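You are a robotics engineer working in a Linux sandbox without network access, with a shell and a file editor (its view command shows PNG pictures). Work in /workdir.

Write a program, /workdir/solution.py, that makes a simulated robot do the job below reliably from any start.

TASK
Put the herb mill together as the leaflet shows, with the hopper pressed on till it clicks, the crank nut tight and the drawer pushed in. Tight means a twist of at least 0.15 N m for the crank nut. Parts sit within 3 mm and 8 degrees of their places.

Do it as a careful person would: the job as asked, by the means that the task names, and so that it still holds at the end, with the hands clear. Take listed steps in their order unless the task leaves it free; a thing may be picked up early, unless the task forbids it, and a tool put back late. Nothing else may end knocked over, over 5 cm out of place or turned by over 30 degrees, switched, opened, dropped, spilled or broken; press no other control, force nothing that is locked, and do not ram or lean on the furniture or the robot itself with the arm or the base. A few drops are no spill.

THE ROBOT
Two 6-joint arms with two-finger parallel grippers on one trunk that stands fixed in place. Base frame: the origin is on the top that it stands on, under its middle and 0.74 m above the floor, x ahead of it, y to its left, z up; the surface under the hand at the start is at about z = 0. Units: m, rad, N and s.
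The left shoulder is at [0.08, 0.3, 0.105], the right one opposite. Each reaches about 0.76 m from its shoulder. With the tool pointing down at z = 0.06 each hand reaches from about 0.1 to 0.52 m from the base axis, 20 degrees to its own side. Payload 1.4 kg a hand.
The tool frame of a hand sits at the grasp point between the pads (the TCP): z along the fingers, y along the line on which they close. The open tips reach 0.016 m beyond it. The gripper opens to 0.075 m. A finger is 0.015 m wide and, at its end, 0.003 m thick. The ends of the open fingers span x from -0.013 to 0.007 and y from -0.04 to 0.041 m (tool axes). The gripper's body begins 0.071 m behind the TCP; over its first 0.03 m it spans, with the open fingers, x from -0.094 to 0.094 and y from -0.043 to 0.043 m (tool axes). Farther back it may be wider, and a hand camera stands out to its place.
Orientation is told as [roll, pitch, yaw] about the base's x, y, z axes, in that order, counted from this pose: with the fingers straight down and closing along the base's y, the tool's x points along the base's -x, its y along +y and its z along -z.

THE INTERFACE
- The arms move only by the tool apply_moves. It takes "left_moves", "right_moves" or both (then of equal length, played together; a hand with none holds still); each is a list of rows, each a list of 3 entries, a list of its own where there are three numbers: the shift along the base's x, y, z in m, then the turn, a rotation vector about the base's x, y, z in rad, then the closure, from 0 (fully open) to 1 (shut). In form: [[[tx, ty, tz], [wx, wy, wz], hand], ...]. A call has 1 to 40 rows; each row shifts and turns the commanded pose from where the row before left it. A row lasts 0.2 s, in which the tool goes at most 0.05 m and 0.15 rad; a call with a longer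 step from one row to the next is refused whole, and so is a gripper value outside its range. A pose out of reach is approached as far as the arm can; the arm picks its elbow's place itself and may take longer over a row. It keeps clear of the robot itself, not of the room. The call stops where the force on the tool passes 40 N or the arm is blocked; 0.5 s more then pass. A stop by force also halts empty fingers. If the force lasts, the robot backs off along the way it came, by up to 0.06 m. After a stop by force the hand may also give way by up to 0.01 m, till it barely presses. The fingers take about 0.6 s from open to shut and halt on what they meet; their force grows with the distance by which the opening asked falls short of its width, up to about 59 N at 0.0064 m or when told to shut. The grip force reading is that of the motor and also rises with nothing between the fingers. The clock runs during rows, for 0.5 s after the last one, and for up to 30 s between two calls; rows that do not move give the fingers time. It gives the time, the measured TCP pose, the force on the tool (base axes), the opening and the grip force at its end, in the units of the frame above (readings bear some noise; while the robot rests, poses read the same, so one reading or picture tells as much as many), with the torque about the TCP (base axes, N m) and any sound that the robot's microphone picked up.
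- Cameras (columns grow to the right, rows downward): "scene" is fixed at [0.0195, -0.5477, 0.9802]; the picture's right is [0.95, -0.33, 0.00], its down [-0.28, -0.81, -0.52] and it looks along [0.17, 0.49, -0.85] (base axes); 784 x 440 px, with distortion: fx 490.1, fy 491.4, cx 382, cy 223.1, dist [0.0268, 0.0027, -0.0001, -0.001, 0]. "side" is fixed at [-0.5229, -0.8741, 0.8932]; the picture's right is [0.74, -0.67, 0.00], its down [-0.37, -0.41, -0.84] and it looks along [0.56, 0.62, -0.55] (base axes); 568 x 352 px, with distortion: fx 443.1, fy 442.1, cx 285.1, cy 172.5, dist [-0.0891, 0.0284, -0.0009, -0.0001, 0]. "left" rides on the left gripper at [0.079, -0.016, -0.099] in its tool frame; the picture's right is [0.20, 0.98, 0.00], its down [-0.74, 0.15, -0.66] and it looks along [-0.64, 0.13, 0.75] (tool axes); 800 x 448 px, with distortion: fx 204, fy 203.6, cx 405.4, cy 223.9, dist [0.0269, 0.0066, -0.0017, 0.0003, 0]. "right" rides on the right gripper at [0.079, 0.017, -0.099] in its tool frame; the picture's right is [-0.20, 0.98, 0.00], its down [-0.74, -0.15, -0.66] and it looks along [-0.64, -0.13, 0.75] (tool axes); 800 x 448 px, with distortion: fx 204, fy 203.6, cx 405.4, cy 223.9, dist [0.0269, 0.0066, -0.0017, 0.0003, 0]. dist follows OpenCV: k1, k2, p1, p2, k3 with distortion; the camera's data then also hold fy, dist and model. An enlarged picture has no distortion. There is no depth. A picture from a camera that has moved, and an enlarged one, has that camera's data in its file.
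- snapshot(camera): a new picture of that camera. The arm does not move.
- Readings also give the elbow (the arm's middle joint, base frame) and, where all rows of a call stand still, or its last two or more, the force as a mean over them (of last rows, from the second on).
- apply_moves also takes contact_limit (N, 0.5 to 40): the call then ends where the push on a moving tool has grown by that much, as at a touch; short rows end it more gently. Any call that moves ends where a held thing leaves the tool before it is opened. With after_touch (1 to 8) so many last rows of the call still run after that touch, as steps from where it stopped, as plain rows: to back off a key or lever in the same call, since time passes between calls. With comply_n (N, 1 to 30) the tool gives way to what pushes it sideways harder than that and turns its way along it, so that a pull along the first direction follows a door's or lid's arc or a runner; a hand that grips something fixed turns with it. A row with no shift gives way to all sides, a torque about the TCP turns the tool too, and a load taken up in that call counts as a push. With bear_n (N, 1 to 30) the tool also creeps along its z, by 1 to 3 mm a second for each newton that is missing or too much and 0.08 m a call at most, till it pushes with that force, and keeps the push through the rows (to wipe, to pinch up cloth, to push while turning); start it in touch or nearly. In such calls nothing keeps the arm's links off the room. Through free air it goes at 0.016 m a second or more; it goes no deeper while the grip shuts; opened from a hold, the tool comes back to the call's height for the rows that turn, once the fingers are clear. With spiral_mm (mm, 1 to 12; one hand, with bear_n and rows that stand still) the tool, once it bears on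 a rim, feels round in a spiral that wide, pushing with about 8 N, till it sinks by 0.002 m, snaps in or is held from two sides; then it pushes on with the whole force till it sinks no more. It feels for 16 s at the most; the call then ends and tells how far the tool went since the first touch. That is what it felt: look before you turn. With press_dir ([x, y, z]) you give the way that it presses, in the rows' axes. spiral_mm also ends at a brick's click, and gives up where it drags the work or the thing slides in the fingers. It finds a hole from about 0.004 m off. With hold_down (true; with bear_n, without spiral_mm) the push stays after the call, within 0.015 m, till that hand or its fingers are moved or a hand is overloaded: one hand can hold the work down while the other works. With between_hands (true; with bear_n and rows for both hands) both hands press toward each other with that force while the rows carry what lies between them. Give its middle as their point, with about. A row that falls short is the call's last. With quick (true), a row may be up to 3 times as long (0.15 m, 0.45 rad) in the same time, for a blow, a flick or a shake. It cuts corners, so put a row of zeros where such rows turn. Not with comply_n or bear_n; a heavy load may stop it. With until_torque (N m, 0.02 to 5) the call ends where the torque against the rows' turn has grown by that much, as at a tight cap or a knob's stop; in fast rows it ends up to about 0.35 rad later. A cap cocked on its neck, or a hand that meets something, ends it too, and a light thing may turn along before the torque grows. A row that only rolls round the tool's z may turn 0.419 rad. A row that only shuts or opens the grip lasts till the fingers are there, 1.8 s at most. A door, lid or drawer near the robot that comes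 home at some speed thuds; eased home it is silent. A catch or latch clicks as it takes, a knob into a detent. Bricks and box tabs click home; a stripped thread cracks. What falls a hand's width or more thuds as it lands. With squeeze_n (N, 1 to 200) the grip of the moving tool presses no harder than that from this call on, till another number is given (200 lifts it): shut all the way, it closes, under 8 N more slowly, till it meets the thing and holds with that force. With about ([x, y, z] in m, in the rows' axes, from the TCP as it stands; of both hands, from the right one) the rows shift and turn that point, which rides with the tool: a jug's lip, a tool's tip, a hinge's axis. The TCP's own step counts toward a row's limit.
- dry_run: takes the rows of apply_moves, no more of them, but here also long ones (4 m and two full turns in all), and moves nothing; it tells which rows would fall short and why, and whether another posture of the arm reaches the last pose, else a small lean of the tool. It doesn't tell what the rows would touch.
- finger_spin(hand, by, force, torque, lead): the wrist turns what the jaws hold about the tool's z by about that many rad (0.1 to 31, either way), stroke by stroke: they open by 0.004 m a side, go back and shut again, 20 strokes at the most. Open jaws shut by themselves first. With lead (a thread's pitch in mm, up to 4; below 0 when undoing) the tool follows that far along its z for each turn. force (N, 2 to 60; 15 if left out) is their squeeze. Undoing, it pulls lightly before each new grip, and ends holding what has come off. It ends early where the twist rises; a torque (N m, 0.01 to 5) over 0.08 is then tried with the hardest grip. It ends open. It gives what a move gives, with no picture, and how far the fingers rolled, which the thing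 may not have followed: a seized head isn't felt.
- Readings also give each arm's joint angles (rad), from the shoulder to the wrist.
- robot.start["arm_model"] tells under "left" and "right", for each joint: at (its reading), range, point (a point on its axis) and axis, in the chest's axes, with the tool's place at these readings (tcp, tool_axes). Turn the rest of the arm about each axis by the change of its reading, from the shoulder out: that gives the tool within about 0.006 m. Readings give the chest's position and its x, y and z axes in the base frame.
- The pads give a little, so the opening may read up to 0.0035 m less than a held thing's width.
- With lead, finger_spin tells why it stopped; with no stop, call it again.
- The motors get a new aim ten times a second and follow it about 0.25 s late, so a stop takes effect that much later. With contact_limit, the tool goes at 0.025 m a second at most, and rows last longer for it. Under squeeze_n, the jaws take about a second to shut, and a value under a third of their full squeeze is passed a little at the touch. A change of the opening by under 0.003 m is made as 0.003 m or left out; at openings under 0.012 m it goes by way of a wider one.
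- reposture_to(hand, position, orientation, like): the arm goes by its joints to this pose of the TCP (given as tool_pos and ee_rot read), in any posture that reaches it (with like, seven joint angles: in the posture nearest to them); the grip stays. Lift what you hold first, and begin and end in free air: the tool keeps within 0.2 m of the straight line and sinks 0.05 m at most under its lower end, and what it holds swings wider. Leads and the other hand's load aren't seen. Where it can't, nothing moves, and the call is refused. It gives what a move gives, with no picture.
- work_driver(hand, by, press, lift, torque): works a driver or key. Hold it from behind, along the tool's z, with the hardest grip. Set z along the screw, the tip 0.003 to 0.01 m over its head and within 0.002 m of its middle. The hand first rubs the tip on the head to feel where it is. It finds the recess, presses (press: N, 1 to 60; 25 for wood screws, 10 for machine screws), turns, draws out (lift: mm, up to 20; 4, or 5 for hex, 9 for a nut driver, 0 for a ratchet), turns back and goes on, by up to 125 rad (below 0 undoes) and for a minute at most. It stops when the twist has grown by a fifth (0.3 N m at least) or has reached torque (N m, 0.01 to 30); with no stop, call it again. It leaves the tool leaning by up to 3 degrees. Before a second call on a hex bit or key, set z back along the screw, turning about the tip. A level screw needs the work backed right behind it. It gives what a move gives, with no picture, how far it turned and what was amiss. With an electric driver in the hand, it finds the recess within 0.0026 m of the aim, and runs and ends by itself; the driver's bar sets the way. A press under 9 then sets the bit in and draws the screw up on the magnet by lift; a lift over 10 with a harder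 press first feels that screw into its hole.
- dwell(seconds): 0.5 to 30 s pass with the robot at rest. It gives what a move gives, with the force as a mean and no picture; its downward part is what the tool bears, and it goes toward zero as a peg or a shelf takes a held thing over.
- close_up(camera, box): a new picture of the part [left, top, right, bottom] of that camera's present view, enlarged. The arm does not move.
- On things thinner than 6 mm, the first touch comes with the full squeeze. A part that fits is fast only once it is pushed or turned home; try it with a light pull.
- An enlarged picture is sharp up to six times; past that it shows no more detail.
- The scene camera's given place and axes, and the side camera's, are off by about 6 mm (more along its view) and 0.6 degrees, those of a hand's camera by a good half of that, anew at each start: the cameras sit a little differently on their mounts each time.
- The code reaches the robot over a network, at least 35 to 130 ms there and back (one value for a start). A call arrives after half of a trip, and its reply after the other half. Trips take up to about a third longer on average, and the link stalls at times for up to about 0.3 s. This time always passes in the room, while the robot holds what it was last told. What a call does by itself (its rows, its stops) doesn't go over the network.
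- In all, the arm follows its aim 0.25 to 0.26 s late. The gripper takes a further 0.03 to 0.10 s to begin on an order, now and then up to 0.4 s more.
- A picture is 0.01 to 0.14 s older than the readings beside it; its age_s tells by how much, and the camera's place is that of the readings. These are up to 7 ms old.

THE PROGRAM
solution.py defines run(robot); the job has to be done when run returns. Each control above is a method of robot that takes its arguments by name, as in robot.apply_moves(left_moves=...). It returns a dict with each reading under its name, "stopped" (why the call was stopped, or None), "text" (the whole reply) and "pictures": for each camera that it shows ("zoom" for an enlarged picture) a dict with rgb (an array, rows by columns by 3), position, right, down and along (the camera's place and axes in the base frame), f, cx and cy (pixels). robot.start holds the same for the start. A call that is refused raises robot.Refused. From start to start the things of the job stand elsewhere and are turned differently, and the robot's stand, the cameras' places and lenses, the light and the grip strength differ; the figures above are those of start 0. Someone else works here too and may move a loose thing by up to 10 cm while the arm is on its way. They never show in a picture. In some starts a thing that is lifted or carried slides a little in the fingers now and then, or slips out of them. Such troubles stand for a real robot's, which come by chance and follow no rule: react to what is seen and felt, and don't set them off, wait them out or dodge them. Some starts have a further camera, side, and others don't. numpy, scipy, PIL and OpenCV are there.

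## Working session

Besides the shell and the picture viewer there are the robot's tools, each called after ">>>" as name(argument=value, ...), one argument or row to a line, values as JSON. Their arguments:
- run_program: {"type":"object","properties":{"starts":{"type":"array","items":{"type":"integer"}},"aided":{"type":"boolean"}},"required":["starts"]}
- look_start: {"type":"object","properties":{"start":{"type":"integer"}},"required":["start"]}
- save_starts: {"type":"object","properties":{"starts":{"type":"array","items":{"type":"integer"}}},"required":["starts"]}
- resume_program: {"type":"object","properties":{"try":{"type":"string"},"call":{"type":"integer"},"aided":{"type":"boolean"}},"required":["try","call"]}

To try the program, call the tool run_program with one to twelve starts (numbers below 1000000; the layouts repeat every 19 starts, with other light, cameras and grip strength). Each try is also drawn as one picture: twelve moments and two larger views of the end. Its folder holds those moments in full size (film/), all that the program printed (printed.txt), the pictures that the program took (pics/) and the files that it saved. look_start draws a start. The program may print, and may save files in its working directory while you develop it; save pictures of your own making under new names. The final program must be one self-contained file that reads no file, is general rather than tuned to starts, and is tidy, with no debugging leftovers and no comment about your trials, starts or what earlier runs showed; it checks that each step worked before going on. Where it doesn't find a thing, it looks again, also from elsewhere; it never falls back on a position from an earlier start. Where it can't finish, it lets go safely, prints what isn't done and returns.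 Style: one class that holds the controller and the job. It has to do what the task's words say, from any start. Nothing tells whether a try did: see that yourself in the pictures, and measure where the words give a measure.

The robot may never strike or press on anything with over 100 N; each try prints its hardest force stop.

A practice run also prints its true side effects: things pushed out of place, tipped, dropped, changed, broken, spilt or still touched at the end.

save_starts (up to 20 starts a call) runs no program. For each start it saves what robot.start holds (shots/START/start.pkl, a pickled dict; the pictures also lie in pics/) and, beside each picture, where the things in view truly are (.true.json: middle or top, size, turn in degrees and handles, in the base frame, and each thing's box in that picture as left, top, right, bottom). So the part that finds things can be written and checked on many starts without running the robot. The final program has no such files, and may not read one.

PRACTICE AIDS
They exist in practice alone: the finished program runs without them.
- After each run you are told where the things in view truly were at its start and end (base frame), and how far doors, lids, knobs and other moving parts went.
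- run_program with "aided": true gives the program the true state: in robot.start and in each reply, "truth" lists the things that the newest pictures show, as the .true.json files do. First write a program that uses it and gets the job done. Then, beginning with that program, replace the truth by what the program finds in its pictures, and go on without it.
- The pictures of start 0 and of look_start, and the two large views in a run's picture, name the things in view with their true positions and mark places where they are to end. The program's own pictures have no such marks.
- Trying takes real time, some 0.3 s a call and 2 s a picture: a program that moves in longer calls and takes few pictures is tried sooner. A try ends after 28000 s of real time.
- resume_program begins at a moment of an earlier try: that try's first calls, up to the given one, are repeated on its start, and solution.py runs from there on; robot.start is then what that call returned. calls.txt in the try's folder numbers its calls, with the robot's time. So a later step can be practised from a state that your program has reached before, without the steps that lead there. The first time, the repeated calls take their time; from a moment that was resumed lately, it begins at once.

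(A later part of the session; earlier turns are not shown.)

```bash
cd /workdir; cat src/e_*.py src/f_*.py src/g_*.py
```

```text
# ---------------------------------------------------------------- the parts

TALLEST_PART = .125
REST = np.array([0, -.55, 1.75, 1.3, 0, 0])
ARMS_APART = .08
LEAST_MERIT, GOOD_MERIT = .25, .36
ROUND = 24
FAIR_RATING, EMPTY_GAP = .1, .001
PAD, OPENING, LIFT, HOVER = .009, .018, .03, .012
APPROACH = shift(0, 0, -.04)
UPRIGHT, UPSIDE_DOWN, LYING = np.eye(4), turn(Y, PI), turn(Y, PI / 2)


def grips(centres, headings, tilts):
    """Tool poses in a part's frame that have the pads on a centre, by heading and by tilt about the closing line."""
    which, angle, tilt = every(range(len(centres)), np.radians(headings), np.radians(tilts))
    return shift(np.array(centres)[which]) @ turn(Z, angle) @ turn(Y, -tilt) @ FINGERS_DOWN @ shift(0, 0, -PAD)


def part(shape, folds, rests, holds, width, seat, gates=(), way=UP, release=-.003, leeway=0.):
    """A part: how many headings round its axis are alike, the ways it can lie, its grips and their width,
    its seat in the base's frame, and the way out of there.

    Each gate is a narrow on the way in: how far from the seat, the part that forms it, and the play it leaves.
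    The part is let go at release from its seat, and may be set down on the bench askew by its leeway.
    """
    corners = shape.faces.reshape(-1, 3)
    middle = (corners.min(0) + corners.max(0)) / 2
    return Record(shape=shape, hull=outposts(shape, 20), middle=middle, size=norm(corners - middle, axis=1).max(),
                  folds=folds, likes=turn(Z, np.arange(folds) * 2 * PI / folds),
                  rests=[grounded(shape, rest @ shift(-middle)) for rest in rests], grips=holds, width=width,
                  seat=shift(seat), gates=gates, way=np.array(way), release=release, leeway=leeway)


def grounded(shape, pose):
    return shift(0, 0, -moved(pose, shape.faces.reshape(-1, 3))[:, Z].min()) @ pose


TILTS, ALL_TILTS = np.arange(-45, 61, 7.5), np.arange(-180, 180, 7.5)
PARTS = {
    "base": part(base_shape(), 1, [UPRIGHT], grips([(0, 0, .069)], range(0, 360, 15), TILTS), .062, (0, 0, 0)),
    "ring": part(ring_shape(), 2, [UPRIGHT, UPSIDE_DOWN, turn(X, PI / 2)],
                 grips([(0, 0, .021)], range(0, 180, 15), ALL_TILTS), .047, (0, 0, .058), [(.0115, "base", .0008)],
                 leeway=.26),
    "spindle": part(spindle_shape(), ROUND, [UPRIGHT, turn(Y, 1.693)],
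                    grips([(0, 0, .072), (0, 0, .055)], [0], ALL_TILTS), .0116, (0, 0, .0492),
                    [(.033, "base", .004), (.021, "base", .002), (.005, "base", .001)]),
    "hopper": part(hopper_shape(), ROUND, [UPRIGHT, UPSIDE_DOWN, turn(Y, 1.35)],
                   grips([(0, .0433, .056)], [0, 180], ALL_TILTS), .0034, (0, 0, .058),
                   [(.104, "spindle", .008), (.066, "spindle", .003), (.041, "spindle", .002), (.0115, "base", .001)]),
    "bush": part(bush_shape(), ROUND, [UPRIGHT, UPSIDE_DOWN, LYING],
                 grips([(0, 0, z) for z in (.017, .013, .007)], [0], ALL_TILTS), .023, (0, 0, .097),
                 [(.065, "spindle", .0015), (.051, "spindle", .001), (.0397, "spindle", .001), (.0077, "hopper", .001)],
                 leeway=.26),
    "lid": part(lid_shape(), ROUND, [UPRIGHT, UPSIDE_DOWN], grips([(0, 0, .021)], [0], TILTS), .025, (0, 0, .1125),
                [(.0497, "spindle", .0015), (.0357, "spindle", .001), (.0242, "spindle", .001)]),
    "crank": part(crank_shape(), 1, [UPRIGHT, turn(X, PI / 2), turn(X, -PI / 2)],
                  grips([(0, 0, .011)], [0, 180], TILTS), .022, (0, 0, .1367),
                  [(.0255, "spindle", .0008), (.0115, "spindle", .0006)]),
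    "nut": part(nut_shape(), ROUND, [UPRIGHT, UPSIDE_DOWN, LYING], grips([(0, 0, .012), (0, 0, .003)], [0], ALL_TILTS), .0259,
                (0, 0, .1487), [(.0135, "spindle", .0006)], release=.001, leeway=.26),
    "drawer": part(drawer_shape(), 1, [UPRIGHT], grips([(x, -.0348, .029) for x in (-.024, .024)], [0, 180], TILTS), .008,
                   (0, -.0192, .0115), [(.0873, "base", .001)], (0, -1, 0), release=.05),
}
DRAWER_PUSHES = (grips([(0, -.061, .018)], range(0, 360, 15), range(-30, 46, 15))[:, None] @ shift(PAD * UP)
                 @ turn(X, np.radians([-30, -15, 0, 15, 30])) @ shift(-PAD * UP)).reshape(-1, 4, 4)
HUB_PRESSES, HUB_GAP = grips([(0, 0, .0497)], [0], TILTS[TILTS > 0]) @ shift(-.006, 0, PAD - .014), .019
KNOB_GRIPS, KNOB_WIDTH = grips([(.0755, 0, .028)], range(120, 241, 20), TILTS[TILTS > 0]), .0215
KNOB_TRACK = lathe([(.064, -.006), (.087, -.006), (.087, .034), (.064, .034), (.064, -.006)], ANY, 1)
STROKE_STEP, PITCH, HANDS_APART = PI / 24, .001, .03
SNUG_TWIST, TIGHT_TWIST = .3, .4
SEARCH_ORDER = ("base", "drawer", "hopper", "lid", "crank", "ring", "nut", "bush", "spindle")
SHORT_ANGLES = np.radians([0] + [sign * angle for angle in range(15, 181, 15) for sign in (1, -1)])
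LOOKALIKES = {"hopper": ["lid"], "lid": ["hopper"], "nut": ["bush"], "bush": ["nut"]}


def first_guesses(part):
    """Poses over the origin to match a part from, each with the doubt in its heading."""
    for rest in part.rests:
        folds = part.folds if abs(rest[Z, Z]) > .99 else 1
        if folds == ROUND:
            yield rest, .001
        else:
            yield from ((turn(Z, angle) @ rest, .2) for angle in np.arange(0, 2 * PI / folds - .01, PI / 6))

# ---------------------------------------------------------------- the builder

class Setback(Exception):
    """A step went wrong in a way that another try may mend."""


class MillBuilder:
    """Keeps track of the arms and the things, moves the arms, and builds the mill."""

    def __init__(self, robot):
        self.robot, self.rng = robot, np.random.default_rng(0)
        self.postures = looking_postures(self.rng)
        self.things, self.doubt = {}, np.zeros((0, 0))
        self.lenses, self.fitted, self.arms_apart = {}, ["base"], ARMS_APART
        for side in SIDES:
            self.put(side + " foot", FEET[side], spread(.005, .004, .003, .008, .012, .001))
            hand = self.put(side, np.eye(4), spread(*np.repeat([.03, DRIFT, .02, .0015], 6)))
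            hand.parent, hand.flaws = side + " foot", np.r_[np.zeros(18), BACKLASH].reshape(4, 6)
            hand.reading = self.joints_read(side, robot.start)
            hand.aim, hand.sense, hand.closure = hand.reading, np.zeros(6), 0.
            hand.droop, hand.lag = np.zeros(6), LAG
        self.read(robot.start)
        for eye in (*SIDES, "scene"):
            lens = self.lenses[eye] = make_view(robot.start["pictures"][eye])
            shift_error, turn_error, parent = (.003, .007, eye) if eye in SIDES else (.008, .012, None)
            lens.mount = self.put(eye + " camera", lens.pose, spread(*[shift_error] * 3, *[turn_error] * 3), parent).pose

    # ------------------------------------------------------------ the filter

    def put(self, name, pose, covariance, parent=None, shape=None):
        """Starts afresh on a thing at a pose in the room; from now on it rides with the parent."""
        if name not in self.things:
            size = len(self.doubt)
            self.things[name] = Record(at=slice(size, size + len(covariance)), twists=np.eye(6), shape=None)
            self.doubt = block_diag(self.doubt, covariance)
        thing, frame = self.things[name], self.pose(parent)
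        thing.pose, thing.parent, thing.shape = inverse(frame) @ pose, parent, shape or thing.shape
        self.doubt[thing.at], self.doubt[:, thing.at] = 0, 0
        self.loosen(name, covariance)
        return thing

    def loosen(self, name, covariance):
        """Adds doubt, given in the room's axes, to a thing that may have shifted."""
        thing = self.things[name]
        axes = np.kron(np.eye(len(covariance) // 3), self.pose(thing.parent)[:3, :3])
        self.doubt[thing.at, thing.at] += axes.T @ covariance @ axes

    def pose(self, name):
        return np.eye(4) if name is None else self.pose(self.things[name].parent) @ self.things[name].pose

    def slopes(self, name, point):
        """How the filter's state twists a thing about a point."""
        if name is None:
            return np.zeros((6, len(self.doubt)))
        thing = self.things[name]
        slopes = self.slopes(thing.parent, point)
        axes = np.kron(np.eye(2), self.pose(thing.parent)[:3, :3])
        slopes[:, thing.at] += lever(point - self.pose(name)[:3, 3]) @ axes @ thing.twists
        return slopes

    def against(self, name, other):
        """The slopes and the covariance of a thing's pose against another thing."""
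        point = self.pose(name)[:3, 3]
        slopes = self.slopes(name, point) - self.slopes(other, point)
        return slopes, slopes @ self.doubt @ slopes.T + 1e-12 * np.eye(6)

    def absorb(self, name, camera, fit):
        """Takes a match into the filter."""
        gain = self.doubt @ self.against(name, camera)[0].T
        change = gain @ np.linalg.solve(fit.covariance, twist_between(self.pose(name), fit.pose))
        self.doubt -= gain @ np.linalg.solve(np.eye(6) + fit.information @ fit.covariance, fit.information) @ gain.T
        self.doubt = (self.doubt + self.doubt.T) / 2
        for key, thing in self.things.items():
            if key in SIDES:
                thing.flaws = thing.flaws + change[thing.at].reshape(4, 6)
                self.refresh(thing)
            else:
                thing.pose = nudged(thing.pose, change[thing.at])

    @staticmethod
    def flaw_shares(joints, sense):
        """How much a joint's offset, drift, sag and backlash each add to its reading."""
        return np.array([np.ones(6), np.ones(6), overhang(joints), sense])

    def refresh(self, hand):
        shares = self.flaw_shares(hand.reading, hand.sense)
        hand.joints = hand.reading + (shares * hand.flaws).sum(0)
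        frames = arm_frames(hand.joints)
        hand.pose, hand.twists = frames[-1], np.tile(joint_twists(frames), 4) * shares.ravel()

    @staticmethod
    def joints_read(side, reply):
        tool = pose_from(reply[side + "_tool_pos"], Rotation.from_euler("xyz", reply[side + "_ee_rot"]).as_matrix())
        return arm_joints(inverse(FEET[side]) @ tool @ FINGERS_DOWN)

    def follow(self, side, reading):
        """Takes in an arm's joints. The farther it has moved, the more of their drift is new."""
        hand = self.things[side]
        kept = np.exp(-norm(reading - hand.reading) / .6)
        drift = slice(hand.at.start + 6, hand.at.start + 12)
        self.doubt[drift] *= kept
        self.doubt[:, drift] *= kept
        self.doubt[drift, drift] += (1 - kept ** 2) * DRIFT ** 2 * np.eye(6)
        hand.flaws[1] *= kept
        hand.reading = reading
        self.refresh(hand)

    def read(self, reply):
        for side in SIDES:
            hand = self.things[side]
            hand.gap = max(0, reply[side + "_finger_gap"])
            hand.shape = joined(*finger_shapes(hand.gap))
            self.follow(side, self.joints_read(side, reply))

    def held_by(self, side):
        return next((name for name in PARTS if name in self.things and self.things[name].parent == side), None)

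    def known_things(self):
        return [name for name, thing in self.things.items() if thing.shape and name not in SIDES]

    # ------------------------------------------------------------ moving

    def joints_for(self, side, tools):
        return arm_joints(inverse(self.pose(side + " foot")) @ tools)

    def tools_at(self, side, joints):
        return self.pose(side + " foot") @ arm_frames(joints)[-1]

    def send(self, side, twists, **options):
        """Plays rows on one arm, up to a stop."""
        hand = self.things[side]
        rows = [[twist[:3].tolist(), twist[3:].tolist(), float(hand.closure)] for twist in twists]
        for first in range(0, len(rows), 40):
            for twist in twists[first:first + 40]:
                hand.aim = arm_joints(nudged(arm_frames(hand.aim)[-1], twist))
            reply = self.robot.apply_moves(**{side + "_moves": rows[first:first + 40]}, **options)
            self.read(reply)
            if reply["stopped"]:
                hand.aim = hand.reading
                break
            if "out of reach" in reply["text"]:
                hand.aim = hand.reading + self.lead(hand, hand.reading)
                raise Setback(f"the {side} arm can't get there")
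        return reply

    @staticmethod
    def lead(hand, joints):
        """How far the motors' aim has to lie past the joints, against friction and weight."""
        return hand.droop + hand.sense * (hand.lag + LOAD_LAG * overhang(joints))

    def drive(self, side, path, pace=.75, free=True, **options):
        """Takes an arm along a path of true joint values. Where it moves freely, it learns its lead."""
        hand = self.things[side]
        aim, here, twists = hand.aim, hand.joints, []
        for joints in path:
            moving = np.abs(joints - here) > .0015
            hand.sense = np.where(moving, np.sign(joints - here), hand.sense)
            wanted = joints - (self.flaw_shares(joints, hand.sense) * hand.flaws).sum(0)
            following = np.where(moving, wanted + self.lead(hand, joints), aim)
            twists += list(rows_between(aim, following, pace))
            aim, here = following, np.where(moving, joints, here)
        driven = aim != hand.aim
        twists[-1:] = np.outer([.6, .3, .1, 0] if len(twists) > 3 else [1, 0], twists[-1])
        reply = self.send(side, twists, **options)
        if reply["stopped"] and free:
            raise Setback(f"the {side} arm was {reply['stopped']}")
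        short = (hand.aim - hand.reading - self.lead(hand, hand.reading)) * driven
        if free and np.abs(short).max() > .07:
            raise Setback(f"something is in the {side} arm's way")
        if free:
            hand.droop, hand.lag = hand.droop + .4 * short, hand.lag + .15 * short * hand.sense
        elif not reply["stopped"]:
            hand.droop = hand.droop + .3 * np.clip(short, -.01, .01)
        return reply

    def push(self, side, force, pace=.2):
        """Has a hand press harder by a force, without turning it."""
        hand = self.things[side]
        effort = joint_twists(arm_frames(hand.joints))[:3].T @ force / STIFFNESS
        return self.send(side, np.vstack([rows_between(hand.aim, hand.aim + effort, pace), np.zeros((2, 6))]))

    def line(self, side, goal, step=.01, **options):
        """Takes a hand straight to a pose."""
        start = self.pose(side)
        twist = twist_between(start, goal)
        count = int(max(norm(twist[:3]), .1 * norm(twist[3:])) / step) + 1
        path = self.joints_for(side, nudged(start, np.outer(np.arange(1, count + 1) / count, twist)))
        if joint_room(path).min() < 0:
            raise Setback(f"the {side} hand can't reach that far")
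        return self.drive(side, path, **options)

    def settle(self, side, goal, within=.001):
        """Takes a hand straight to a pose near by, and mends what it falls short of it."""
        for _ in range(4):
            miss = twist_between(self.pose(side), goal)
            if norm(miss[:3]) + .03 * norm(miss[3:]) < within:
                break
            self.line(side, goal, pace=.4)

    def rise(self, side, height):
        """Lifts a hand straight up, leaning it outward where the arm needs that."""
        tool, path = self.pose(side), []
        while tool[Z, 3] < height:
            out = unit((tool[:3, 3] - FEET[side][:3, 3]) * [1, 1, 0])
            choices = nudged(shift(.01 * UP) @ tool, np.outer(np.arange(0, .3, .02), np.r_[0, 0, 0, np.cross(out, UP)]))
            joints = self.joints_for(side, choices)
            best = np.minimum(joint_room(joints), .08).argmax()
            if joint_room(joints[best]) < -.05:
                break
            tool = choices[best]
            path.append(joints[best])
        if path:
            self.drive(side, path[1::2] + path[-1:])

    def fingers(self, side, gap, **options):
        """Sets the gripper and returns its opening."""
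        self.things[side].closure = np.clip(1 - gap / FULL_GAP, 0, 1)
        self.send(side, np.zeros((2, 6)), **options)
        return self.things[side].gap

    def balls(self, side, joints, gap=None, load=None):
        """The centres and radii of balls that fill an arm and its load, and the room that each should have."""
        frames = [self.pose(side + " foot") @ frame for frame in arm_frames(joints)]
        local = hand_balls(self.things[side].gap if gap is None else gap)
        wishes = np.clip(.003 + .2 * (FINGER_TIP - local[:, Z]), 0, .02)
        if load is not None:
            local, wishes = np.vstack([local, np.c_[load, np.zeros(len(load))]]), np.r_[wishes, np.full(len(load), .008)]
        centres = [moved(frames[-1], local[:, :3])] + [moved(frames[joint], [centre]) for joint, *centre, _ in LINK_BALLS]
        return (np.concatenate(centres, -2), np.r_[local[:, 3], [ball[-1] for ball in LINK_BALLS]],
                np.r_[wishes, np.full(len(LINK_BALLS), .025)])

    def load(self, side):
        """Points that span what a hand holds, in its frame."""
        name = self.held_by(side)
        return moved(self.things[name].pose, PARTS[name].hull) if name else None

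    def obstacles(self, *ignored):
        return [(self.pose(name), self.things[name].shape) for name in self.known_things()
                if name not in ignored and self.things[name].parent not in SIDES] + [(np.eye(4), STAND)]

    def apart(self, side, joints, others):
        """For each of an arm's joints, its distance from the other arm at any of that one's."""
        centres, radii, _ = self.balls(side, joints, load=self.load(side))
        theirs, sizes, _ = self.balls(OTHER[side], np.array(others), load=self.load(OTHER[side]))
        mine, few = (np.flatnonzero((size > .015) | (np.arange(len(size)) % 5 == 0)) for size in (radii, sizes))
        between = cdist(centres[:, mine].reshape(-1, 3), theirs[:, few].reshape(-1, 3)) - np.tile(sizes[few], len(theirs))
        return (between.min(1).reshape(len(joints), -1) - radii[mine]).min(1)

    def clearance(self, side, joints, obstacles, gap=None, load=None, margin=0., other=None):
        """The room round an arm at each of the joints, as a share of what it should have, up to 1.

        Other lists joints of the other arm to keep off. Till the parts are all found, any place may hold one.
        """
        centres, radii, wishes = self.balls(side, joints, gap, load)
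        points = centres.reshape(-1, 3)
        if all(name in self.known_things() for name in PARTS):
            room = points[:, Z] - ground_height(moved(inverse(self.pose("bench")), points))
        else:
            room = points[:, Z] - TALLEST_PART * (norm(points[:, :2] - FEET[side][:2, 3], axis=1) > .12)
        for pose, shape in obstacles:
            local = moved(inverse(pose), points)
            near = np.einsum("ij,ij->i", local, local) < (np.abs(shape.faces).max() * 1.2 + .09) ** 2
            room[near] = np.minimum(room[near], distance_to(shape, local[near]))
        shares = ((room.reshape(centres.shape[:-1]) - radii) / np.maximum(wishes, margin)).min(-1)
        if other is not None:
            shares = np.minimum(shares, 1 + (self.apart(side, joints, other) - self.arms_apart) / .03)
        return np.minimum(1, shares)

    def route(self, side, goal):
        """A clear path to the joints: straight if that will do, else where two trees of raised postures meet."""
        start, obstacles = self.things[side].joints, self.obstacles()

        def room(joints):
            return self.clearance(side, joints, obstacles, load=self.load(side), margin=.025,
                                  other=[self.things[OTHER[side]].joints])

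        def clear(a, b):
            steps = np.linspace(a, b, int(norm(b - a) / .05) + 5)
            needed = np.minimum.reduce([np.minimum(.8, end - .1 + 2 * norm(steps - joints, axis=1))
                                        for end, joints in zip(ends, (start, goal))])
            return all((room(steps[first::4]) > needed[first::4]).all() for first in (2, 0, 1, 3))

        def shortened(path):
            for _ in range(25):
                ahead = np.r_[0, np.cumsum(norm(np.diff(path, axis=0), axis=1))]
                near, far = np.sort(np.clip(self.rng.uniform(-.2, 1.2, 2), 0, 1)) * ahead[-1]
                a, b = (np.array([np.interp(at, ahead, joint) for joint in path.T]) for at in (near, far))
                if norm(b - a) < far - near - .05 and clear(a, b):
                    path = np.vstack([path[ahead < near], a, b, path[ahead > far]])
            return list(path[1:])

        ends, trees = room(np.array([start, goal])), ([[start]], [[goal]])
        if ends[1] < 0 or joint_room(goal) < 0:
            return None
        if clear(start, goal):
            return [goal]
        for k in range(150):
            mine, theirs = trees[k % 2], trees[1 - k % 2]
            branch = mine[int(self.rng.random() ** .5 * len(mine))]
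            twists = (self.rng.normal(size=(16, 6)) * [1, 1, .7, 5, 5, 5] + [0, 0, .7, 0, 0, 0]) * self.rng.uniform(.01, .06)
            steps = arm_joints(nudged(arm_frames(branch[-1])[-1], twists))
            steps = steps[(joint_room(steps) > .06) & (room(steps) > min(.8, room(branch[-1][None])[0]))]
            if len(steps) and clear(branch[-1], step := steps[0]):
                mine.append(branch + [step])
                facing = min(theirs, key=lambda other: norm(other[-1] - step) + 3 * self.rng.random())
                if clear(step, facing[-1]):
                    return shortened(np.array(mine[-1] + facing[::-1])[::-1 if k % 2 else 1])
        return None

    def travel(self, side, goal):
        self.make_room(side, np.linspace(self.things[side].joints, goal, 8))
        path = self.route(side, goal)
        if path is None:
            self.rise(side, self.pose(side)[Z, 3] + .04)
            path = self.route(side, goal)
        if path is None:
            raise Setback(f"the {side} arm finds no clear way")
        self.drive(side, path, pace=.45 if self.held_by(side) else .75)

    def rest(self, side, other=None):
        """Draws an arm back over its own side of the bench, and off the given joints of the other arm."""
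        choices = REST + np.outer([0, .5, 1, -.5, 1.4, -1], [np.sign(FEET[side][Y, 3]), 0, 0, 0, 0, 0])
        room = self.clearance(side, choices, self.obstacles(), load=self.load(side), margin=.02, other=other)
        for goal in choices[room > .9]:
            if norm(self.things[side].joints - goal) < .1:
                return
            if (path := self.route(side, goal)) is not None:
                self.drive(side, path)
                return

    def make_room(self, side, postures):
        """Has the other arm keep off these joints of an arm."""
        if self.apart(side, postures, [self.things[OTHER[side]].joints]).min() < self.arms_apart:
            self.rest(OTHER[side], postures)
```

```bash
cd /workdir; cat src/h_*.py src/d_*.py
```

```text
    # ------------------------------------------------------------ looking

    def arm_faces(self, side, joints, eye, gap=None):
        """The skin of an arm, but for what lies round a camera at the eye."""
        gap = self.things[side].gap if gap is None else gap
        centres, radii, _ = self.balls(side, joints, gap)
        bulky = (radii > .03) & (norm(centres - eye, axis=1) > .05)
        hand = joined(*finger_shapes(gap), PALM).faces
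        return np.concatenate([moved(self.tools_at(side, joints), hand), ball_faces(centres[bulky], radii[bulky])])

    def cover(self, eye, points, ignored=(), postures=None):
        """The faces that may hide the points from the eye."""
        postures = {side: self.things[side].joints for side in SIDES} | (postures or {})
        faces = np.concatenate([self.arm_faces(side, joints, eye) for side, joints in postures.items() if side not in ignored]
                               + [moved(self.pose(name), self.things[name].shape.faces)
                                  for name in self.known_things() if name not in ignored] + [STAND.faces])
        middle, centres = points.mean(0), faces.mean(1)
        radius, length = norm(points - middle, axis=1).max(), norm(middle - eye)
        along = np.clip((centres - eye) @ (middle - eye) / length ** 2, 0, 1)
        aside = norm(centres - eye - np.outer(along, middle - eye), axis=1)
        return faces[aside < 1.3 * radius * along + norm(faces - centres[:, None], axis=2).max(1)]

    def developed(self, eye, picture):
        """A new picture as a view. It also tells where the camera's arm has come to rest."""
        view = make_view(picture)
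        if eye in SIDES:
            self.follow(eye, arm_joints(inverse(FEET[eye]) @ view.pose @ inverse(self.lenses[eye].mount)))
        view.eye, view.pose = eye, self.pose(eye + " camera")
        return view

    def snapshot(self, eye):
        return self.developed(eye, self.robot.snapshot(camera=eye)["pictures"][eye])

    def enlarged(self, eye, points, margin):
        """An enlarged view of the points and of a margin round them, or None if they are out of the picture."""
        lens = self.lenses[eye]
        lens.pose = self.pose(eye + " camera")
        uv = pixels(lens, (points[:, None] + margin * np.vstack([np.eye(3), -np.eye(3)])).reshape(-1, 3))
        if in_picture(lens, uv).mean() < .3:
            return None
        low, high = np.clip([uv.min(0), uv.max(0)], 0, lens.size)
        half = lens.size * np.clip(((high - low) / lens.size).max(), 1 / 6, 1) / 2
        middle = np.clip((low + high) / 2, half, lens.size - half)
        reply = self.robot.close_up(camera=eye, box=np.r_[middle - half, middle + half].astype(int).tolist())
        return self.developed(eye, reply["pictures"]["zoom"])

    def try_match(self, view, name):
        camera, pose, shape = view.eye + " camera", self.pose(name), self.things[name].shape
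        view.pose = self.pose(camera)
        cover = self.cover(view.pose[:3, 3], moved(pose, shape.points), [name])
        return match(view, shape, pose, self.against(name, camera)[1], cover, self.rng)

    def measure(self, view, name, least=LEAST_MERIT):
        """Matches a thing in a view; if it is there, takes that into the filter and returns the merit, else 0."""
        fit = self.try_match(view, name) if view else None
        if merit(fit) > least:
            self.absorb(name, view.eye + " camera", fit)
            return merit(fit)
        return 0

    def look(self, eye, *names, points=None, least=LEAST_MERIT):
        """Measures parts in one enlarged picture of them, or of the points; returns their merits."""
        if points is None:
            points = np.vstack([moved(self.pose(name), PARTS[name].hull) for name in names])
        doubt = max(np.trace(self.against(name, eye + " camera")[1][:3, :3]) for name in names)
        view = self.enlarged(eye, points, .003 + 1.5 * np.sqrt(doubt))
        return [self.measure(view, name, least) for name in names]

    def take_vantage(self, side, rate, points=None, ignored=(), beside=None):
        """Moves a hand to the clear posture whose camera pose rates best and from which the points show.

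        Beside lists joints of the other arm, which will be at the first of them for the picture.
        """
        hand, obstacles = self.things[side], self.obstacles()
        beside = [self.things[OTHER[side]].joints] if beside is None else beside
        postures = np.vstack([hand.joints, self.postures])
        cameras = self.tools_at(side, postures) @ self.things[side + " camera"].pose
        rating = rate(cameras) / (1 + .15 * norm(postures - hand.joints, axis=1))
        order = np.argsort(-rating)[:400]
        order = order[rating[order] > 0]
        for batch in np.split(order, range(25, len(order), 25)):
            room = self.clearance(side, postures[batch], obstacles, load=self.load(side), margin=.025, other=beside)
            for k in batch[room > .9]:
                eye = cameras[k, :3, 3]
                if points is not None:
                    cover = self.cover(eye, points, ignored, {side: postures[k], OTHER[side]: beside[0]})
                    if len(cover) and (cast(eye, points, cover)[1] > 1.01).mean() > .2:
                        continue
                if k == 0:
                    return True
                if (path := self.route(side, postures[k])) is not None:
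                    self.drive(side, path)
                    return True
        return False

    def face(self, side, points, ignored=(), distance=.2, elevation=.9, across=None, beside=None):
        """Turns a hand's camera on the points from about a distance and elevation, and across another eye's view."""
        def rate(cameras):
            rays = cameras[:, :3, 3] - points.mean(0)
            misfit = np.log(norm(rays, axis=1) / distance) ** 2 + 3 * (np.arcsin(unit(rays)[:, Z]) - elevation) ** 2
            if across is not None:
                misfit += 2 * (unit(rays) @ unit(across - points.mean(0))) ** 4
            return in_sight(cameras, points[thinned(len(points), 6)]).all(1) * np.exp(-misfit)

        return self.take_vantage(side, rate, points, ignored, beside)

    def nearer_side(self, point):
        return min(SIDES, key=lambda side: norm(FEET[side][:3, 3] - point))

    def get_bearings(self):
        """Lifts the hands, sets the hand cameras by their fingers and finds the bench."""
        self.put("bench", bench_guess(list(self.lenses.values())), spread(.025, .025, 1e-4, 1e-4, 1e-4, .05), shape=BENCH)
        for side in SIDES:
            self.rise(side, .19)
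            self.fingers(side, FULL_GAP)
            tips = moved(self.pose(side), [(0, y, z) for y in (-.05, .05) for z in (FINGER_TIP, -.03)])
            self.measure(self.enlarged(side, tips, .004), side)
        for side in SIDES:
            self.rest(side)
        views = [self.snapshot(eye) for eye in ("scene", *SIDES)]
        self.put("bench", bench_guess([*views, *self.lenses.values()]), spread(.015, .015, 1e-4, 1e-4, 1e-4, .04))
        for view in views:
            self.measure(view, "bench")

    def scan(self, places, count):
        """Takes wide pictures that cover the places, and marks in them what the known things hide."""
        views, seen = [], np.zeros(len(places))

        def quality(cameras):
            rays = (cameras[:, None, :3, 3] - places).astype(np.float32)
            away = norm(rays, axis=2)
            return in_sight(cameras, places) * np.clip(rays[..., Z] / away * 2 - .6, 0, 1) * np.minimum(1, .3 / away)

        def worth(cameras):
            fresh = cdist(cameras[:, :3, 3], [view.pose[:3, 3] for view in views] + [np.zeros(3)]).min(1) > .08
            return (quality(cameras) @ (np.exp(-2 * seen) * (.3 + own))) ** 3 * fresh

        def note(eye):
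            view = self.snapshot(eye)
            self.measure(view, "bench")
            view.pose, view.hidden, view.layers = self.pose(eye + " camera"), np.zeros(view.rgb.shape[:2], np.float32), {}
            faces = [self.arm_faces(side, self.things[side].joints, view.pose[:3, 3]) for side in SIDES]
            faces += [moved(self.pose(name), self.things[name].shape.faces) for name in self.known_things() if name != "bench"]
            blot(view, np.concatenate([*faces, STAND.faces, moved(self.pose("bench"), SURROUNDINGS.faces)]))
            views.append(view)

        for side in SIDES:
            own = np.array([self.nearer_side(place) == side for place in places])
            for _ in range(round(count * own.mean())):
                if self.take_vantage(side, worth):
                    note(side)
                    seen += quality(self.pose(side + " camera")[None])[0]
            self.rest(side)
        note("scene")
        return views

    def forget(self, name):
        if name in self.things:
            self.things[name].shape = self.things[name].parent = None

    def suppose(self, name, pose, heading_doubt=.001, place_doubt=.008):
        """Enters a part that lies about so, maybe aslant on a board's edge."""
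        carry = lever(-pose[:3, :3] @ PARTS[name].middle)
        aslant = .03 if name == "base" else 1
        doubt = spread(place_doubt, place_doubt, .003 * aslant, .08 * aslant, .08 * aslant, heading_doubt)
        self.put(name, pose, carry @ doubt @ carry.T, shape=PARTS[name].shape)

    def identify(self, place, names):
        """Looks at a place from two sides, and enters and names the part that lies there, if any."""
        side = self.nearer_side(place)
        height = moved(PARTS[names[0]].rests[0], PARTS[names[0]].middle)[Z]
        points = place + height * UP + .6 * PARTS[names[0]].size * np.vstack([np.eye(3), -np.eye(3)[:2]])
        if not self.face(side, points) or not (view := self.enlarged(side, points, .4 * PARTS[names[0]].size + .015)):
            return None
        trials = []
        for name in names:
            for pose, doubt in first_guesses(PARTS[name]):
                self.suppose(name, shift(place) @ pose, doubt)
                trials.append((self.try_match(view, name), name, shift(place) @ pose, doubt))
            self.forget(name)
        fit, name, pose, doubt = max(trials, key=lambda trial: support(trial[0]))
        if merit(fit) < LEAST_MERIT:
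            return None
        if name == "ring":
            poses = fit.pose @ turn(Z, np.arange(0, PI, .04))
            wall = moved(fit.pose, lathe([(0, 0), (.0232, 0), (.0232, .024), (0, .024)], ANY, 1).faces)
            pose, doubt = poses[heading_support(view, lugs_shape(), poses, wall).argmax()], .03
        self.suppose(name, pose, doubt)
        if name == "ring":
            self.measure(view, name)
        else:
            self.absorb(name, side + " camera", fit)
        if self.face(side, points, [name], across=view.pose[:3, 3]) and self.look(side, name)[0]:
            return name
        self.forget(name)
        return None

    def search(self, places, count):
        """Scans the places for the parts that aren't known."""
        views = self.scan(places, count)
        for name in SEARCH_ORDER:
            if name not in self.known_things():
                shapes = [placed(rest, PARTS[name].shape) for rest in PARTS[name].rests]
                for place in likely_places(views, self.pose("bench"), shapes, 4):
                    found = self.identify(place, [name] + [n for n in LOOKALIKES.get(name, []) if n not in self.known_things()])
                    for view in views if found else ():
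                        blot(view, moved(self.pose(found), PARTS[found].shape.faces))
                    if found == name:
                        break

# ---------------------------------------------------------------- searching the bench

CELL, LAYER = .004, .008
AREA = np.meshgrid(np.arange(-68, 92) * CELL, np.arange(-136, 136) * CELL, indexing="ij")


def bench_guess(views):
    """Where the two boards lie, from their colour against the table's."""
    outer = np.array([(x, y) for x in (-1, -.5, 0, .5, 1) for y in (-1, -.5, 0, .5, 1) if 1 in (abs(x), abs(y))])
    probes = [np.vstack([outer * (BOARD_HALF + margin) + [0, side * BOARD_OFFSET] for side in (1, -1)])
              for margin in (-.02, .02)]
    x, y, yaw = every(np.arange(.28, .42, .01), np.arange(-.25, .4, .01), [-.05, 0, .05])
    poses = shift(x, y, 0) @ turn(Z, yaw)
    rating = np.zeros(len(poses))
    for view in views:
        board, green = (likeness(blurred(view, 1.2), paint) for paint in (BOARD, GREEN))
        for points, sign in zip(probes, (1, -1)):
            uv = pixels(view, moved(poses, np.c_[points, np.zeros(len(points))]))
            rating += sign * (sample(board - green, uv) * in_picture(view, uv)).sum(1)
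    return poses[rating.argmax()]


def blot(view, faces):
    """Marks where faces hide the bench in a view."""
    hidden = np.zeros(view.hidden.shape, np.uint8)
    for face in moved(inverse(view.pose), faces):
        ahead = [a + (b - a) * np.clip((.01 - a[Z]) / (b[Z] - a[Z] + 1e-9), 0, 1) if a[Z] < .01 else a
                 for a in face for b in face if b[Z] >= .01]
        if ahead:
            cv2.fillConvexPoly(hidden, cv2.convexHull(through_lens(view, np.array(ahead)).astype(np.int32)), 1)
    view.hidden = np.maximum(view.hidden, cv2.dilate(hidden, np.ones((7, 7))))


def colour_volume(views, bench, paints, height):
    """How like each paint the cells over the bench look in the views; for ANY, how rich in edges."""
    points = np.stack(np.broadcast_arrays(*AREA, np.arange(0, height + LAYER, LAYER)[:, None, None]), -1)
    points[..., Z] += ground_height(points)
    sums = {paint: np.zeros(points.shape[:3], np.float32) for paint in paints}
    weights = np.full(points.shape[:3], .3, np.float32)
    for view in views:
        eye, image = view.pose[:3, 3], blurred(view, .7)
        edges = norm(cv2.morphologyEx(image, cv2.MORPH_GRADIENT, np.ones((3, 3))), axis=2)
        for rim in pixels(view, moved(bench, BOARD_RIMS)):
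            cv2.polylines(edges, np.stack([rim[:-1], rim[1:]], 1)[in_picture(view, rim[1:])].astype(np.int32), False, 0, 7)
        maps = {paint: likeness(image, paint) for paint in paints} | {ANY: cv2.blur(np.clip(edges / 20 - .5, 0, 1), (3, 3))}
        for k, layer in enumerate(moved(bench, points)):
            uv, away = pixels(view, layer), norm(eye - layer, axis=-1)
            weight = np.float32((1 - sample(view.hidden, uv)) * in_picture(view, uv) * np.minimum(1, .0015 * view.focal[0] / away)
                                * np.clip(2 * (eye[Z] - layer[..., Z]) / away - .4, 0, 1))
            for paint in paints:
                sums[paint][k] += weight * sample(maps[paint], uv)
            weights[k] += weight
    return {paint: (sums[paint] / weights) ** 1.5 for paint in paints}


def colour_probes(shape):
    """Points on the shape with their paints and a positive weight, and points round it with a negative one."""
    points, paints = surface_points(shape, 300)
    eyes = [(0, 0, 9), (7, 0, 9), (-7, 0, 9), (0, 7, 9), (0, -7, 9)]
    seen = sum(cast(np.array(eye), points, shape.faces)[1] < 1.00005 for eye in eyes)
    keep = np.flatnonzero(seen >= 2)
    keep = keep[thinned(len(keep), 36)]
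    around = np.random.default_rng(0).uniform(points.min(0) - [.02, .02, 0], points.max(0) + [.02, .02, 0], (900, 3))
    gaps = cdist(around[:, :2], points[:, :2]).min(1)
    around = around[(gaps > .009) & (gaps < .018)][:36]
    nearest = keep[cdist(around, points[keep]).argmin(1)]
    weights = np.r_[np.full(len(keep), 1 / len(keep)), np.full(len(around), -.8 / len(around))]
    return np.vstack([points[keep], around]), np.r_[paints[keep], paints[nearest]], weights


def sweep(colours, shape):
    """For each cell of the bench, how well the shape fits the colours there at its best heading."""
    points, paints, weights = colour_probes(shape)
    rows, columns = AREA[0].shape
    pad = int(norm(points[:, :2], axis=1).max() / CELL) + 2
    padded = {paint: np.pad(volume, ((0, 1), (pad, pad), (pad, pad))) for paint, volume in colours.items()}
    best = np.full((rows, columns), -1.)
    for pose in turn(Z, np.arange(24) * PI / 12):
        cells = np.round(moved(pose, points) / [CELL, CELL, LAYER]).astype(int) + [pad, pad, 0]
        best = np.maximum(best, sum(np.float32(weight) * padded[paint][k, i:i + rows, j:j + columns]
                                    for (i, j, k), paint, weight in zip(cells, paints, weights)))
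    return best


def likely_places(views, bench, shapes, count):
    """The places on the bench where one of the shapes is likeliest to lie, best first."""
    height = max(shape.faces[..., Z].max() for shape in shapes)
    colours = colour_volume(views, bench, set(shapes[0].paints), height)
    rating, places = np.max([sweep(colours, shape) for shape in shapes], 0), []
    for _ in range(count):
        x, y = (axis.flat[rating.argmax()] for axis in AREA)
        places.append(moved(bench, [x, y, ground_height(np.array([x, y]))]))
        rating[np.hypot(AREA[0] - x, AREA[1] - y) < .03] = -np.inf
    return places


def looking_postures(rng):
    """A stock of arm postures to take pictures from."""
    joints = rng.uniform([-2, -1, .7, -.2, -.6, -1.8], [2, 1.1, 2.4, 1.1, .6, 1.8], (60000, 6))
    joints[:, 3] = PI - joints[:, 1:4].sum(1)
    joints = joints[joint_room(joints) > .12]
    tools = arm_frames(joints)[-1]
    return joints[(tools[:, Z, 3] > .05) & (tools[:, Z, 3] < .36) & (norm(tools[:, :2, 3], axis=1) > .17)]


def in_sight(cameras, points):
    """Which points each pose of a hand camera has in its picture, and not behind its own hand."""
    x, y, z = np.moveaxis(moved(inverse(cameras), points), -1, 0)
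    return (np.abs(x) < 1.5 * z) & (np.abs(y) < .95 * z) & ((y < -.2 * z) | (np.abs(x) > z))
```

```bash
cd /workdir; cat src/i_*.py
```

```text
    # ------------------------------------------------------------ choosing grips

    def rate_paths(self, side, paths, obstacles, gap, margin=.02):
        """Rates paths of tool poses, stacked along the first axis, by the room in the joints and round the arm.

        The last pose of a path is where the arm travels to and from, so it should have a margin.
        """
        joints = self.joints_for(side, np.array(paths))
        strain = joints[0] ** 2 @ [0, 0, 0, 0, .15, .05] + .4 * (1 + paths[0][..., Z, Z])
        rating = np.clip(joint_room(joints).min(0) / .3, 0, 1) / (1 + strain)
        room = np.ones(rating.shape)
        for k, step in enumerate(joints):
            good = (rating > .15) & (room > .1)
            if good.any():
                clearance = self.clearance(side, step[good], obstacles, gap, margin=margin * (k == len(joints) - 1))
                room[good] = np.minimum(room[good], clearance)
        return np.where((rating > .15) & (room > .1), rating * np.sqrt(np.abs(room)), 0)

    def pick_ratings(self, side, name, pose, holds):
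        """For each of the grips on a part at a pose, its rating and the tool's pose."""
        part = PARTS[name]
        tools = pose @ part.likes[:, None] @ holds
        rating = self.rate_paths(side, [tools, shift(LIFT * UP) @ tools, tools @ APPROACH],
                                 self.obstacles(name), part.width + OPENING)
        good = rating > 0
        rating[good] *= self.rate_paths(side, [tools[good], tools[good] @ APPROACH], [(pose, part.shape)],
                                        part.width + OPENING, 0) > 0
        return best_of(rating, tools)

    def seats(self, name):
        """The poses in the base's frame in which a part is rightly seated."""
        if name != "crank":
            return PARTS[name].seat @ PARTS[name].likes
        shank = heading(inverse(self.pose("base")) @ self.pose("spindle"))
        return PARTS[name].seat @ turn(Z, shank + np.arange(4) * PI / 2)

    def seat_ratings(self, side, name, holds, base=None, obstacles=None):
        """For each of the grips, the rating of seating a part with it, and the tool's pose in the seat."""
        part, base = PARTS[name], self.pose("base") if base is None else base
        tools, last, hover = (base @ shift(part.way * height) @ self.seats(name)[:, None] @ holds
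                              for height in (0, max(.002, part.release), part.gates[0][0] + HOVER))
        return best_of(self.rate_paths(side, [last, hover, last @ APPROACH], obstacles or self.obstacles(name),
                                       part.width + OPENING / 2), tools)

    def free_spots(self, name):
        """Level places for a part, those first that are roomy and well within the hands' reach."""
        x, y = every(np.arange(-.24, .12, .02), np.arange(-.44, .45, .02))
        around = (PARTS[name].size + .012) * np.array([(1, 0, 0), (0, 1, 0), (-1, 0, 0), (0, -1, 0)])
        heights = ground_height(np.c_[x, y, 0 * x] + around[:, None])
        spots = moved(self.pose("bench"), np.c_[x, y, heights[0]][np.ptp(heights, axis=0) == 0])
        others = self.obstacles(name, "bench") + [(self.pose("bench"), SURROUNDINGS)]
        room = np.min([distance_to(shape, moved(inverse(pose), spots)) for pose, shape in others], 0) - PARTS[name].size
        reaches = cdist(spots, [foot[:3, 3] for foot in FEET.values()])
        rating = np.minimum(room, .09) - 3 * ((reaches.min(1) - .32) ** 2 + np.maximum(0, reaches.max(1) - .42) ** 2)
        rating[room < .025] = -np.inf
        while rating.max() > -np.inf:
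            yield (spot := spots[rating.argmax()])
            rating[norm(spots - spot, axis=1) < .09] = -np.inf

    def layings(self, name, spot):
        """The ways to lay a part on a spot: each pose that it comes to rest in, with those to let it go in."""
        part = PARTS[name]
        for rest in part.rests:
            drops = np.array([grounded(part.shape, turn(Y, lean) @ rest) for lean in {0, part.leeway, -part.leeway}])
            for frame in shift(spot) @ turn(Z, np.arange(12) * PI / 6):
                yield frame @ rest, frame @ drops

    def plan(self, name):
        """The hand and the tool's pose to pick a part with, and where to lay it down if it can't go straight on.

        Where no single laying lets it be seated afterwards, one that turns it more upright will do.
        """
        part, pose = PARTS[name], self.pose(name)
        picks = {side: self.pick_ratings(side, name, pose, part.grips) for side in SIDES}
        seating = {side: self.seat_ratings(side, name, part.grips)[0] for side in SIDES}
        best = (0, None, None, None)

        def offer(side, ratings, tools, goal):
            return max(best, (ratings.max(), side, tools[ratings.argmax()], goal), key=lambda choice: choice[0])

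        for side in SIDES:
            best = offer(side, picks[side][0] * seating[side], picks[side][1], None)
        for spot, _ in zip(self.free_spots(name), range(8)):
            if best[0] > FAIR_RATING * (1 if best[3] is None else .3):
                break
            for rest, drops in self.layings(name, spot):
                onward = max([.02 * (rest[Z, Z] - pose[Z, Z] - .5)]
                             + [(self.pick_ratings(side, name, rest, part.grips[ratings > 0])[0] * ratings[ratings > 0]).max()
                                for side, ratings in seating.items() if ratings.any()])
                for side, (ratings, tools) in picks.items():
                    for drop in drops if ratings.any() and .5 * onward > best[0] else ():
                        laying = self.pick_ratings(side, name, drop, part.grips[ratings > 0])[0]
                        best = offer(side, .5 * onward * laying * ratings[ratings > 0], tools[ratings > 0], (rest, drop))
        if not best[0]:
            raise Setback(f"no hand can get the {name} to its seat")
        return best[1:]

    # ------------------------------------------------------------ picking and letting go

    def pick(self, side, name, tool):
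        """Takes a part with the tool at about that pose, and lifts it."""
        self.reach_to(side, name, inverse(self.pose(name)) @ tool, PARTS[name].width + OPENING)
        self.fingers(side, 0)
        self.put(name, self.pose(name), spread(*[.001] * 3, *[.03] * 3), side)
        self.line(side, shift(LIFT * UP) @ self.pose(side), pace=.4)
        self.check_hold(side, name)

    def may_have_slid(self, side, name, amount):
        """Adds the doubt that a held part has slid along the pads or turned between them."""
        axes = np.kron(np.eye(2), self.pose(side)[:3, :3])
        carry = lever(self.pose(name)[:3, 3] - moved(self.pose(side), PAD * UP)) @ axes
        self.loosen(name, carry @ spread(1, .1, 1, 4, 20, 4) @ carry.T * amount ** 2)

    def check_hold(self, side, name):
        """Finds a held part anew in the fingers."""
        for amount in (.004, .012) if self.things[side].gap > EMPTY_GAP else ():
            self.may_have_slid(side, name, amount)
            if self.look(side, name, least=GOOD_MERIT)[0]:
                if abs(self.things[side].gap - PARTS[name].width + .0005) < .0025:
                    return
                break
        raise Setback(f"the {name} isn't well in the hand")

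    def let_go(self, side, name, parent=None):
        """Opens a hand a little and draws it back from the part."""
        self.fingers(side, PARTS[name].width + OPENING / 2)
        self.put(name, self.pose(name), spread(.001, .001, .002, .04, .04, .02), parent)
        self.line(side, self.pose(side) @ APPROACH, pace=.4)

    def lay_down(self, side, name, rest, drop):
        """Sets a held part on the bench at the drop's pose, and finds it again about where it should come to rest."""
        grip = inverse(self.things[name].pose)
        rating, tools = self.pick_ratings(side, name, drop, grip[None])
        if not rating[0]:
            raise Setback(f"the {name} can't be laid down with this grip")
        drop = tools[0] @ inverse(grip)
        self.travel(side, self.joints_for(side, shift(LIFT * UP) @ tools[0]))
        self.check_hold(side, name)
        for height in (.006, -.003):
            self.line(side, shift(height * UP) @ drop @ inverse(self.things[name].pose), pace=.3, free=height > 0)
        self.let_go(side, name)
        self.suppose(name, rest, .1)
        if not self.look(side, name, least=GOOD_MERIT)[0]:
            self.forget(name)

    # ------------------------------------------------------------ seating

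    def over_seat(self, name, seat, height, guide="base"):
        """The pose of a part at a height over its seat, centred on the axis of the guiding part."""
        pose = self.pose("base") @ shift(height * PARTS[name].way) @ seat
        if guide == "base":
            return pose
        if name == "crank":
            pose = pose @ turn(Z, wrapped(heading(self.pose(guide)) - heading(pose), PI / 2))
        bore = HUB_HEIGHT * UP * (name == "hopper")
        aside = moved(inverse(self.pose(guide)) @ pose, bore) * [1, 1, 0]
        return shift(-self.pose(guide)[:3, :3] @ aside) @ pose

    def watch(self, side, name, seat, height, guide):
        """Looks with both hands at a held part and its guide; returns how far it is aside of its way, and its height."""
        points = np.vstack([moved(pose, PARTS[name].hull)
                            for pose in (self.pose(name), self.over_seat(name, seat, max(0, height - HOVER)))])
        if guide == "spindle":
            points = np.vstack([points, moved(self.pose(guide), np.outer([.09, .113], UP))])
        names = [guide, "ring", name] if name == "spindle" else [guide, name]
        if max(self.look(eye, *names, points=points)[-1] for eye in (side, OTHER[side])) < LEAST_MERIT:
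            self.check_hold(side, name)
        way = self.pose("base")[:3, :3] @ PARTS[name].way
        miss = twist_between(self.over_seat(name, seat, height, guide), self.pose(name))
        return norm(np.cross(miss[:3], way)) + .02 * norm(miss[3:]), height + miss[:3] @ way

    def steer(self, side, name, seat, height, guide, detour=None):
        """Moves a held part to a height over its seat, maybe by way of shifts aside, and watches it there."""
        free = min(height, self.height(name, seat)) > PARTS[name].gates[0][0] + .001
        tool = self.over_seat(name, seat, height, guide) @ inverse(self.things[name].pose)
        if detour is None:
            self.line(side, tool, pace=.3, free=free)
        else:
            self.drive(side, self.joints_for(side, shift(detour @ self.pose("base")[:3, :3].T) @ tool), free=False)
        self.may_have_slid(side, name, .0003 if free else .0008)
        if "spindle" in self.fitted and not free:
            lean = .004 if "bush" in self.fitted else .02
            self.loosen("spindle", spread(.0002, .0002, .0001, lean, lean, .03 if name == "crank" else .0001))
        return self.watch(side, name, seat, height, guide)

    def height(self, name, seat):
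        return (inverse(self.pose("base")) @ self.pose(name) - seat)[:3, 3] @ PARTS[name].way

    def bring(self, side, name):
        """Carries a held part to just before its seat, with the other hand's camera on it; returns the seat."""
        part, grip = PARTS[name], inverse(self.things[name].pose)
        rating, tools = self.seat_ratings(side, name, grip[None])
        if not rating[0]:
            raise Setback(f"the {name} can't be seated with this grip")
        seat = inverse(self.pose("base")) @ tools[0] @ inverse(grip)
        poses = np.array([self.over_seat(name, seat, height) for height in (part.gates[0][0] + HOVER, 0)])
        path = self.joints_for(side, poses @ grip)
        self.make_room(side, path)
        self.face(OTHER[side], moved(poses, part.hull).reshape(-1, 3), [name, *self.fitted], distance=.17, elevation=.45,
                  across=(poses[0] @ grip @ self.things[side + " camera"].pose)[:3, 3],
                  beside=np.vstack([path, np.linspace(self.things[side].joints, path[0], 6)]))
        self.travel(side, self.joints_for(side, shift(.01 * UP) @ poses[0] @ grip))
        self.check_hold(side, name)
        self.watch(side, name, seat, part.gates[0][0] + HOVER, part.gates[0][1])
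        return seat

    def pass_gate(self, side, name, seat, gate, guide, play):
        """Lines a held part up before a narrow and takes it through, feeling for the way where it catches."""
        way = PARTS[name].way
        angles = np.arange(1, 25)[:, None] * PI / 4
        circling = np.sin(angles / 6) * (np.cos(angles) * [1, 0, 0] + np.sin(angles) * np.cross(way, [1, 0, 0]))
        for radius in (.002, .003, .004):
            for _ in range(4):
                if self.steer(side, name, seat, gate + .003, guide)[0] < play:
                    break
            if self.steer(side, name, seat, gate - .006, guide)[1] < gate - .002:
                return
            if self.steer(side, name, seat, gate - .007, guide, radius * circling)[1] < gate - .002:
                return
        raise Setback(f"the {name} won't go in")

    def reach_to(self, side, name, grip, gap, back=APPROACH):
        """Brings a hand from behind to a pose in a part's frame, looking at the part on the way."""
        self.make_room(side, self.joints_for(side, self.pose(name) @ grip @ np.array([np.eye(4), back])))
        self.fingers(side, gap)
        self.travel(side, self.joints_for(side, self.pose(name) @ grip @ back))
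        for share, within in ((.4, .005), (.07, .003), (0, .0015)):
            if not self.look(side, name)[0]:
                raise Setback(f"the {name} isn't where it was")
            self.settle(side, self.pose(name) @ grip @ shift(share * back[:3, 3]), within)

    def press_hopper(self):
        """Presses on the hopper's hub, with the fingertips astride the spindle, till it clicks."""
        back, choices = APPROACH @ APPROACH, []
        tools = self.pose("hopper") @ PARTS["hopper"].likes[:, None] @ HUB_PRESSES
        for side in SIDES:
            ratings = self.rate_paths(side, [tools, tools @ APPROACH, tools @ back], self.obstacles(), HUB_GAP)
            choices.append((ratings.max(), side, tools.reshape(-1, 4, 4)[ratings.argmax()]))
        _, side, tool = max(choices, key=lambda choice: choice[0])
        self.reach_to(side, "hopper", inverse(self.pose("hopper")) @ tool, HUB_GAP, back)
        tool, clicked = self.pose(side), False
        for force in (15, 10, 5, 5, 5):
            reply = self.push(side, -force * UP)
            clicked = any(sound in reply["text"] for sound in ("snap", "click"))
            if clicked or reply["stopped"]:
                break
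        self.line(side, shift(.003 * UP) @ tool, pace=.3, free=False)
        self.line(side, tool @ back)
        return clicked

    def read_shank(self):
        """Finds the heading of the spindle's square shank, from two sides."""
        top, turns = moved(self.pose("spindle"), np.outer([.085, .1, .113], UP)), turn(Z, np.arange(0, PI / 2, .03))
        ratings, across = np.zeros(len(turns)), None
        for side in SIDES:
            if self.face(side, top, ["spindle"], distance=.12, elevation=.6, across=across):
                self.look(side, "lid")
                view = self.enlarged(side, top, .006)
                if self.measure(view, "spindle"):
                    view.pose = self.pose(side + " camera")
                    across, poses = view.pose[:3, 3], self.pose("spindle") @ turns
                    thread = moved(poses[0], lathe([(.003, .0987), (.003, .113)], ANY, 1).faces)
                    ratings += heading_support(view, shank_shape(.0005), poses,
                                               np.concatenate([thread, self.cover(across, top, ["spindle"])]))
        if ratings.max() < 20:
            raise Setback("the spindle's shank doesn't show")
        spindle = self.things["spindle"]
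        spindle.pose, spindle.shape = spindle.pose @ turns[ratings.argmax()], spindle_shape(.0007)
        self.loosen("spindle", spread(0, 0, 0, 0, 0, .04))

    def insert(self, side, name):
        """Takes a held part through its gates to its seat, and lets it go."""
        part, seat = PARTS[name], self.bring(side, name)
        for gate in part.gates:
            self.pass_gate(side, name, seat, *gate)
        self.steer(side, name, seat, part.release, part.gates[-1][1])
        self.let_go(side, name, "base")
        self.fitted.append(name)
        for eye in SIDES:
            self.look(eye, "base", name)

    def rate_drawer_pushes(self, side, base, obstacles, height):
        """The best rating, and that tool pose in the drawer's frame, for pushing it home from so far out."""
        part = PARTS["drawer"]
        home, out, before = (base @ shift(part.way * distance) @ part.seat for distance in (0, height, height + .01))
        paths = [home @ DRAWER_PUSHES, before @ DRAWER_PUSHES, before @ DRAWER_PUSHES @ APPROACH]
        ratings = self.rate_paths(side, paths, obstacles, 0) * self.rate_paths(side, paths[1:], [(out, part.shape)], 0, 0) ** .3
        return ratings.max(), DRAWER_PUSHES[ratings.argmax()]

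    def push_drawer(self):
        """Pushes the drawer home by its knob, with the fingers shut."""
        part = PARTS["drawer"]
        height = self.height("drawer", part.seat)
        choices = {side: self.rate_drawer_pushes(side, self.pose("base"), self.obstacles("drawer"), height) for side in SIDES}
        side = max(SIDES, key=lambda side: choices[side][0])
        rating, push = choices[side]
        if not rating:
            raise Setback("no hand can push the drawer")
        self.reach_to(side, "drawer", shift(.01 * part.way) @ push, 0)
        for beyond in (.004, .008, .012):
            self.line(side, self.over_seat("drawer", part.seat, -beyond) @ push, pace=.3, free=False)
            self.line(side, self.over_seat("drawer", part.seat, .012) @ push, pace=.3, free=False)
            self.put("drawer", self.over_seat("drawer", part.seat, 0), spread(*[.003] * 3, *[.02] * 3), "base")
            if all(self.look(side, "base", "drawer")) and self.height("drawer", part.seat) < .0015:
                break
        self.line(side, self.pose(side) @ APPROACH)
```

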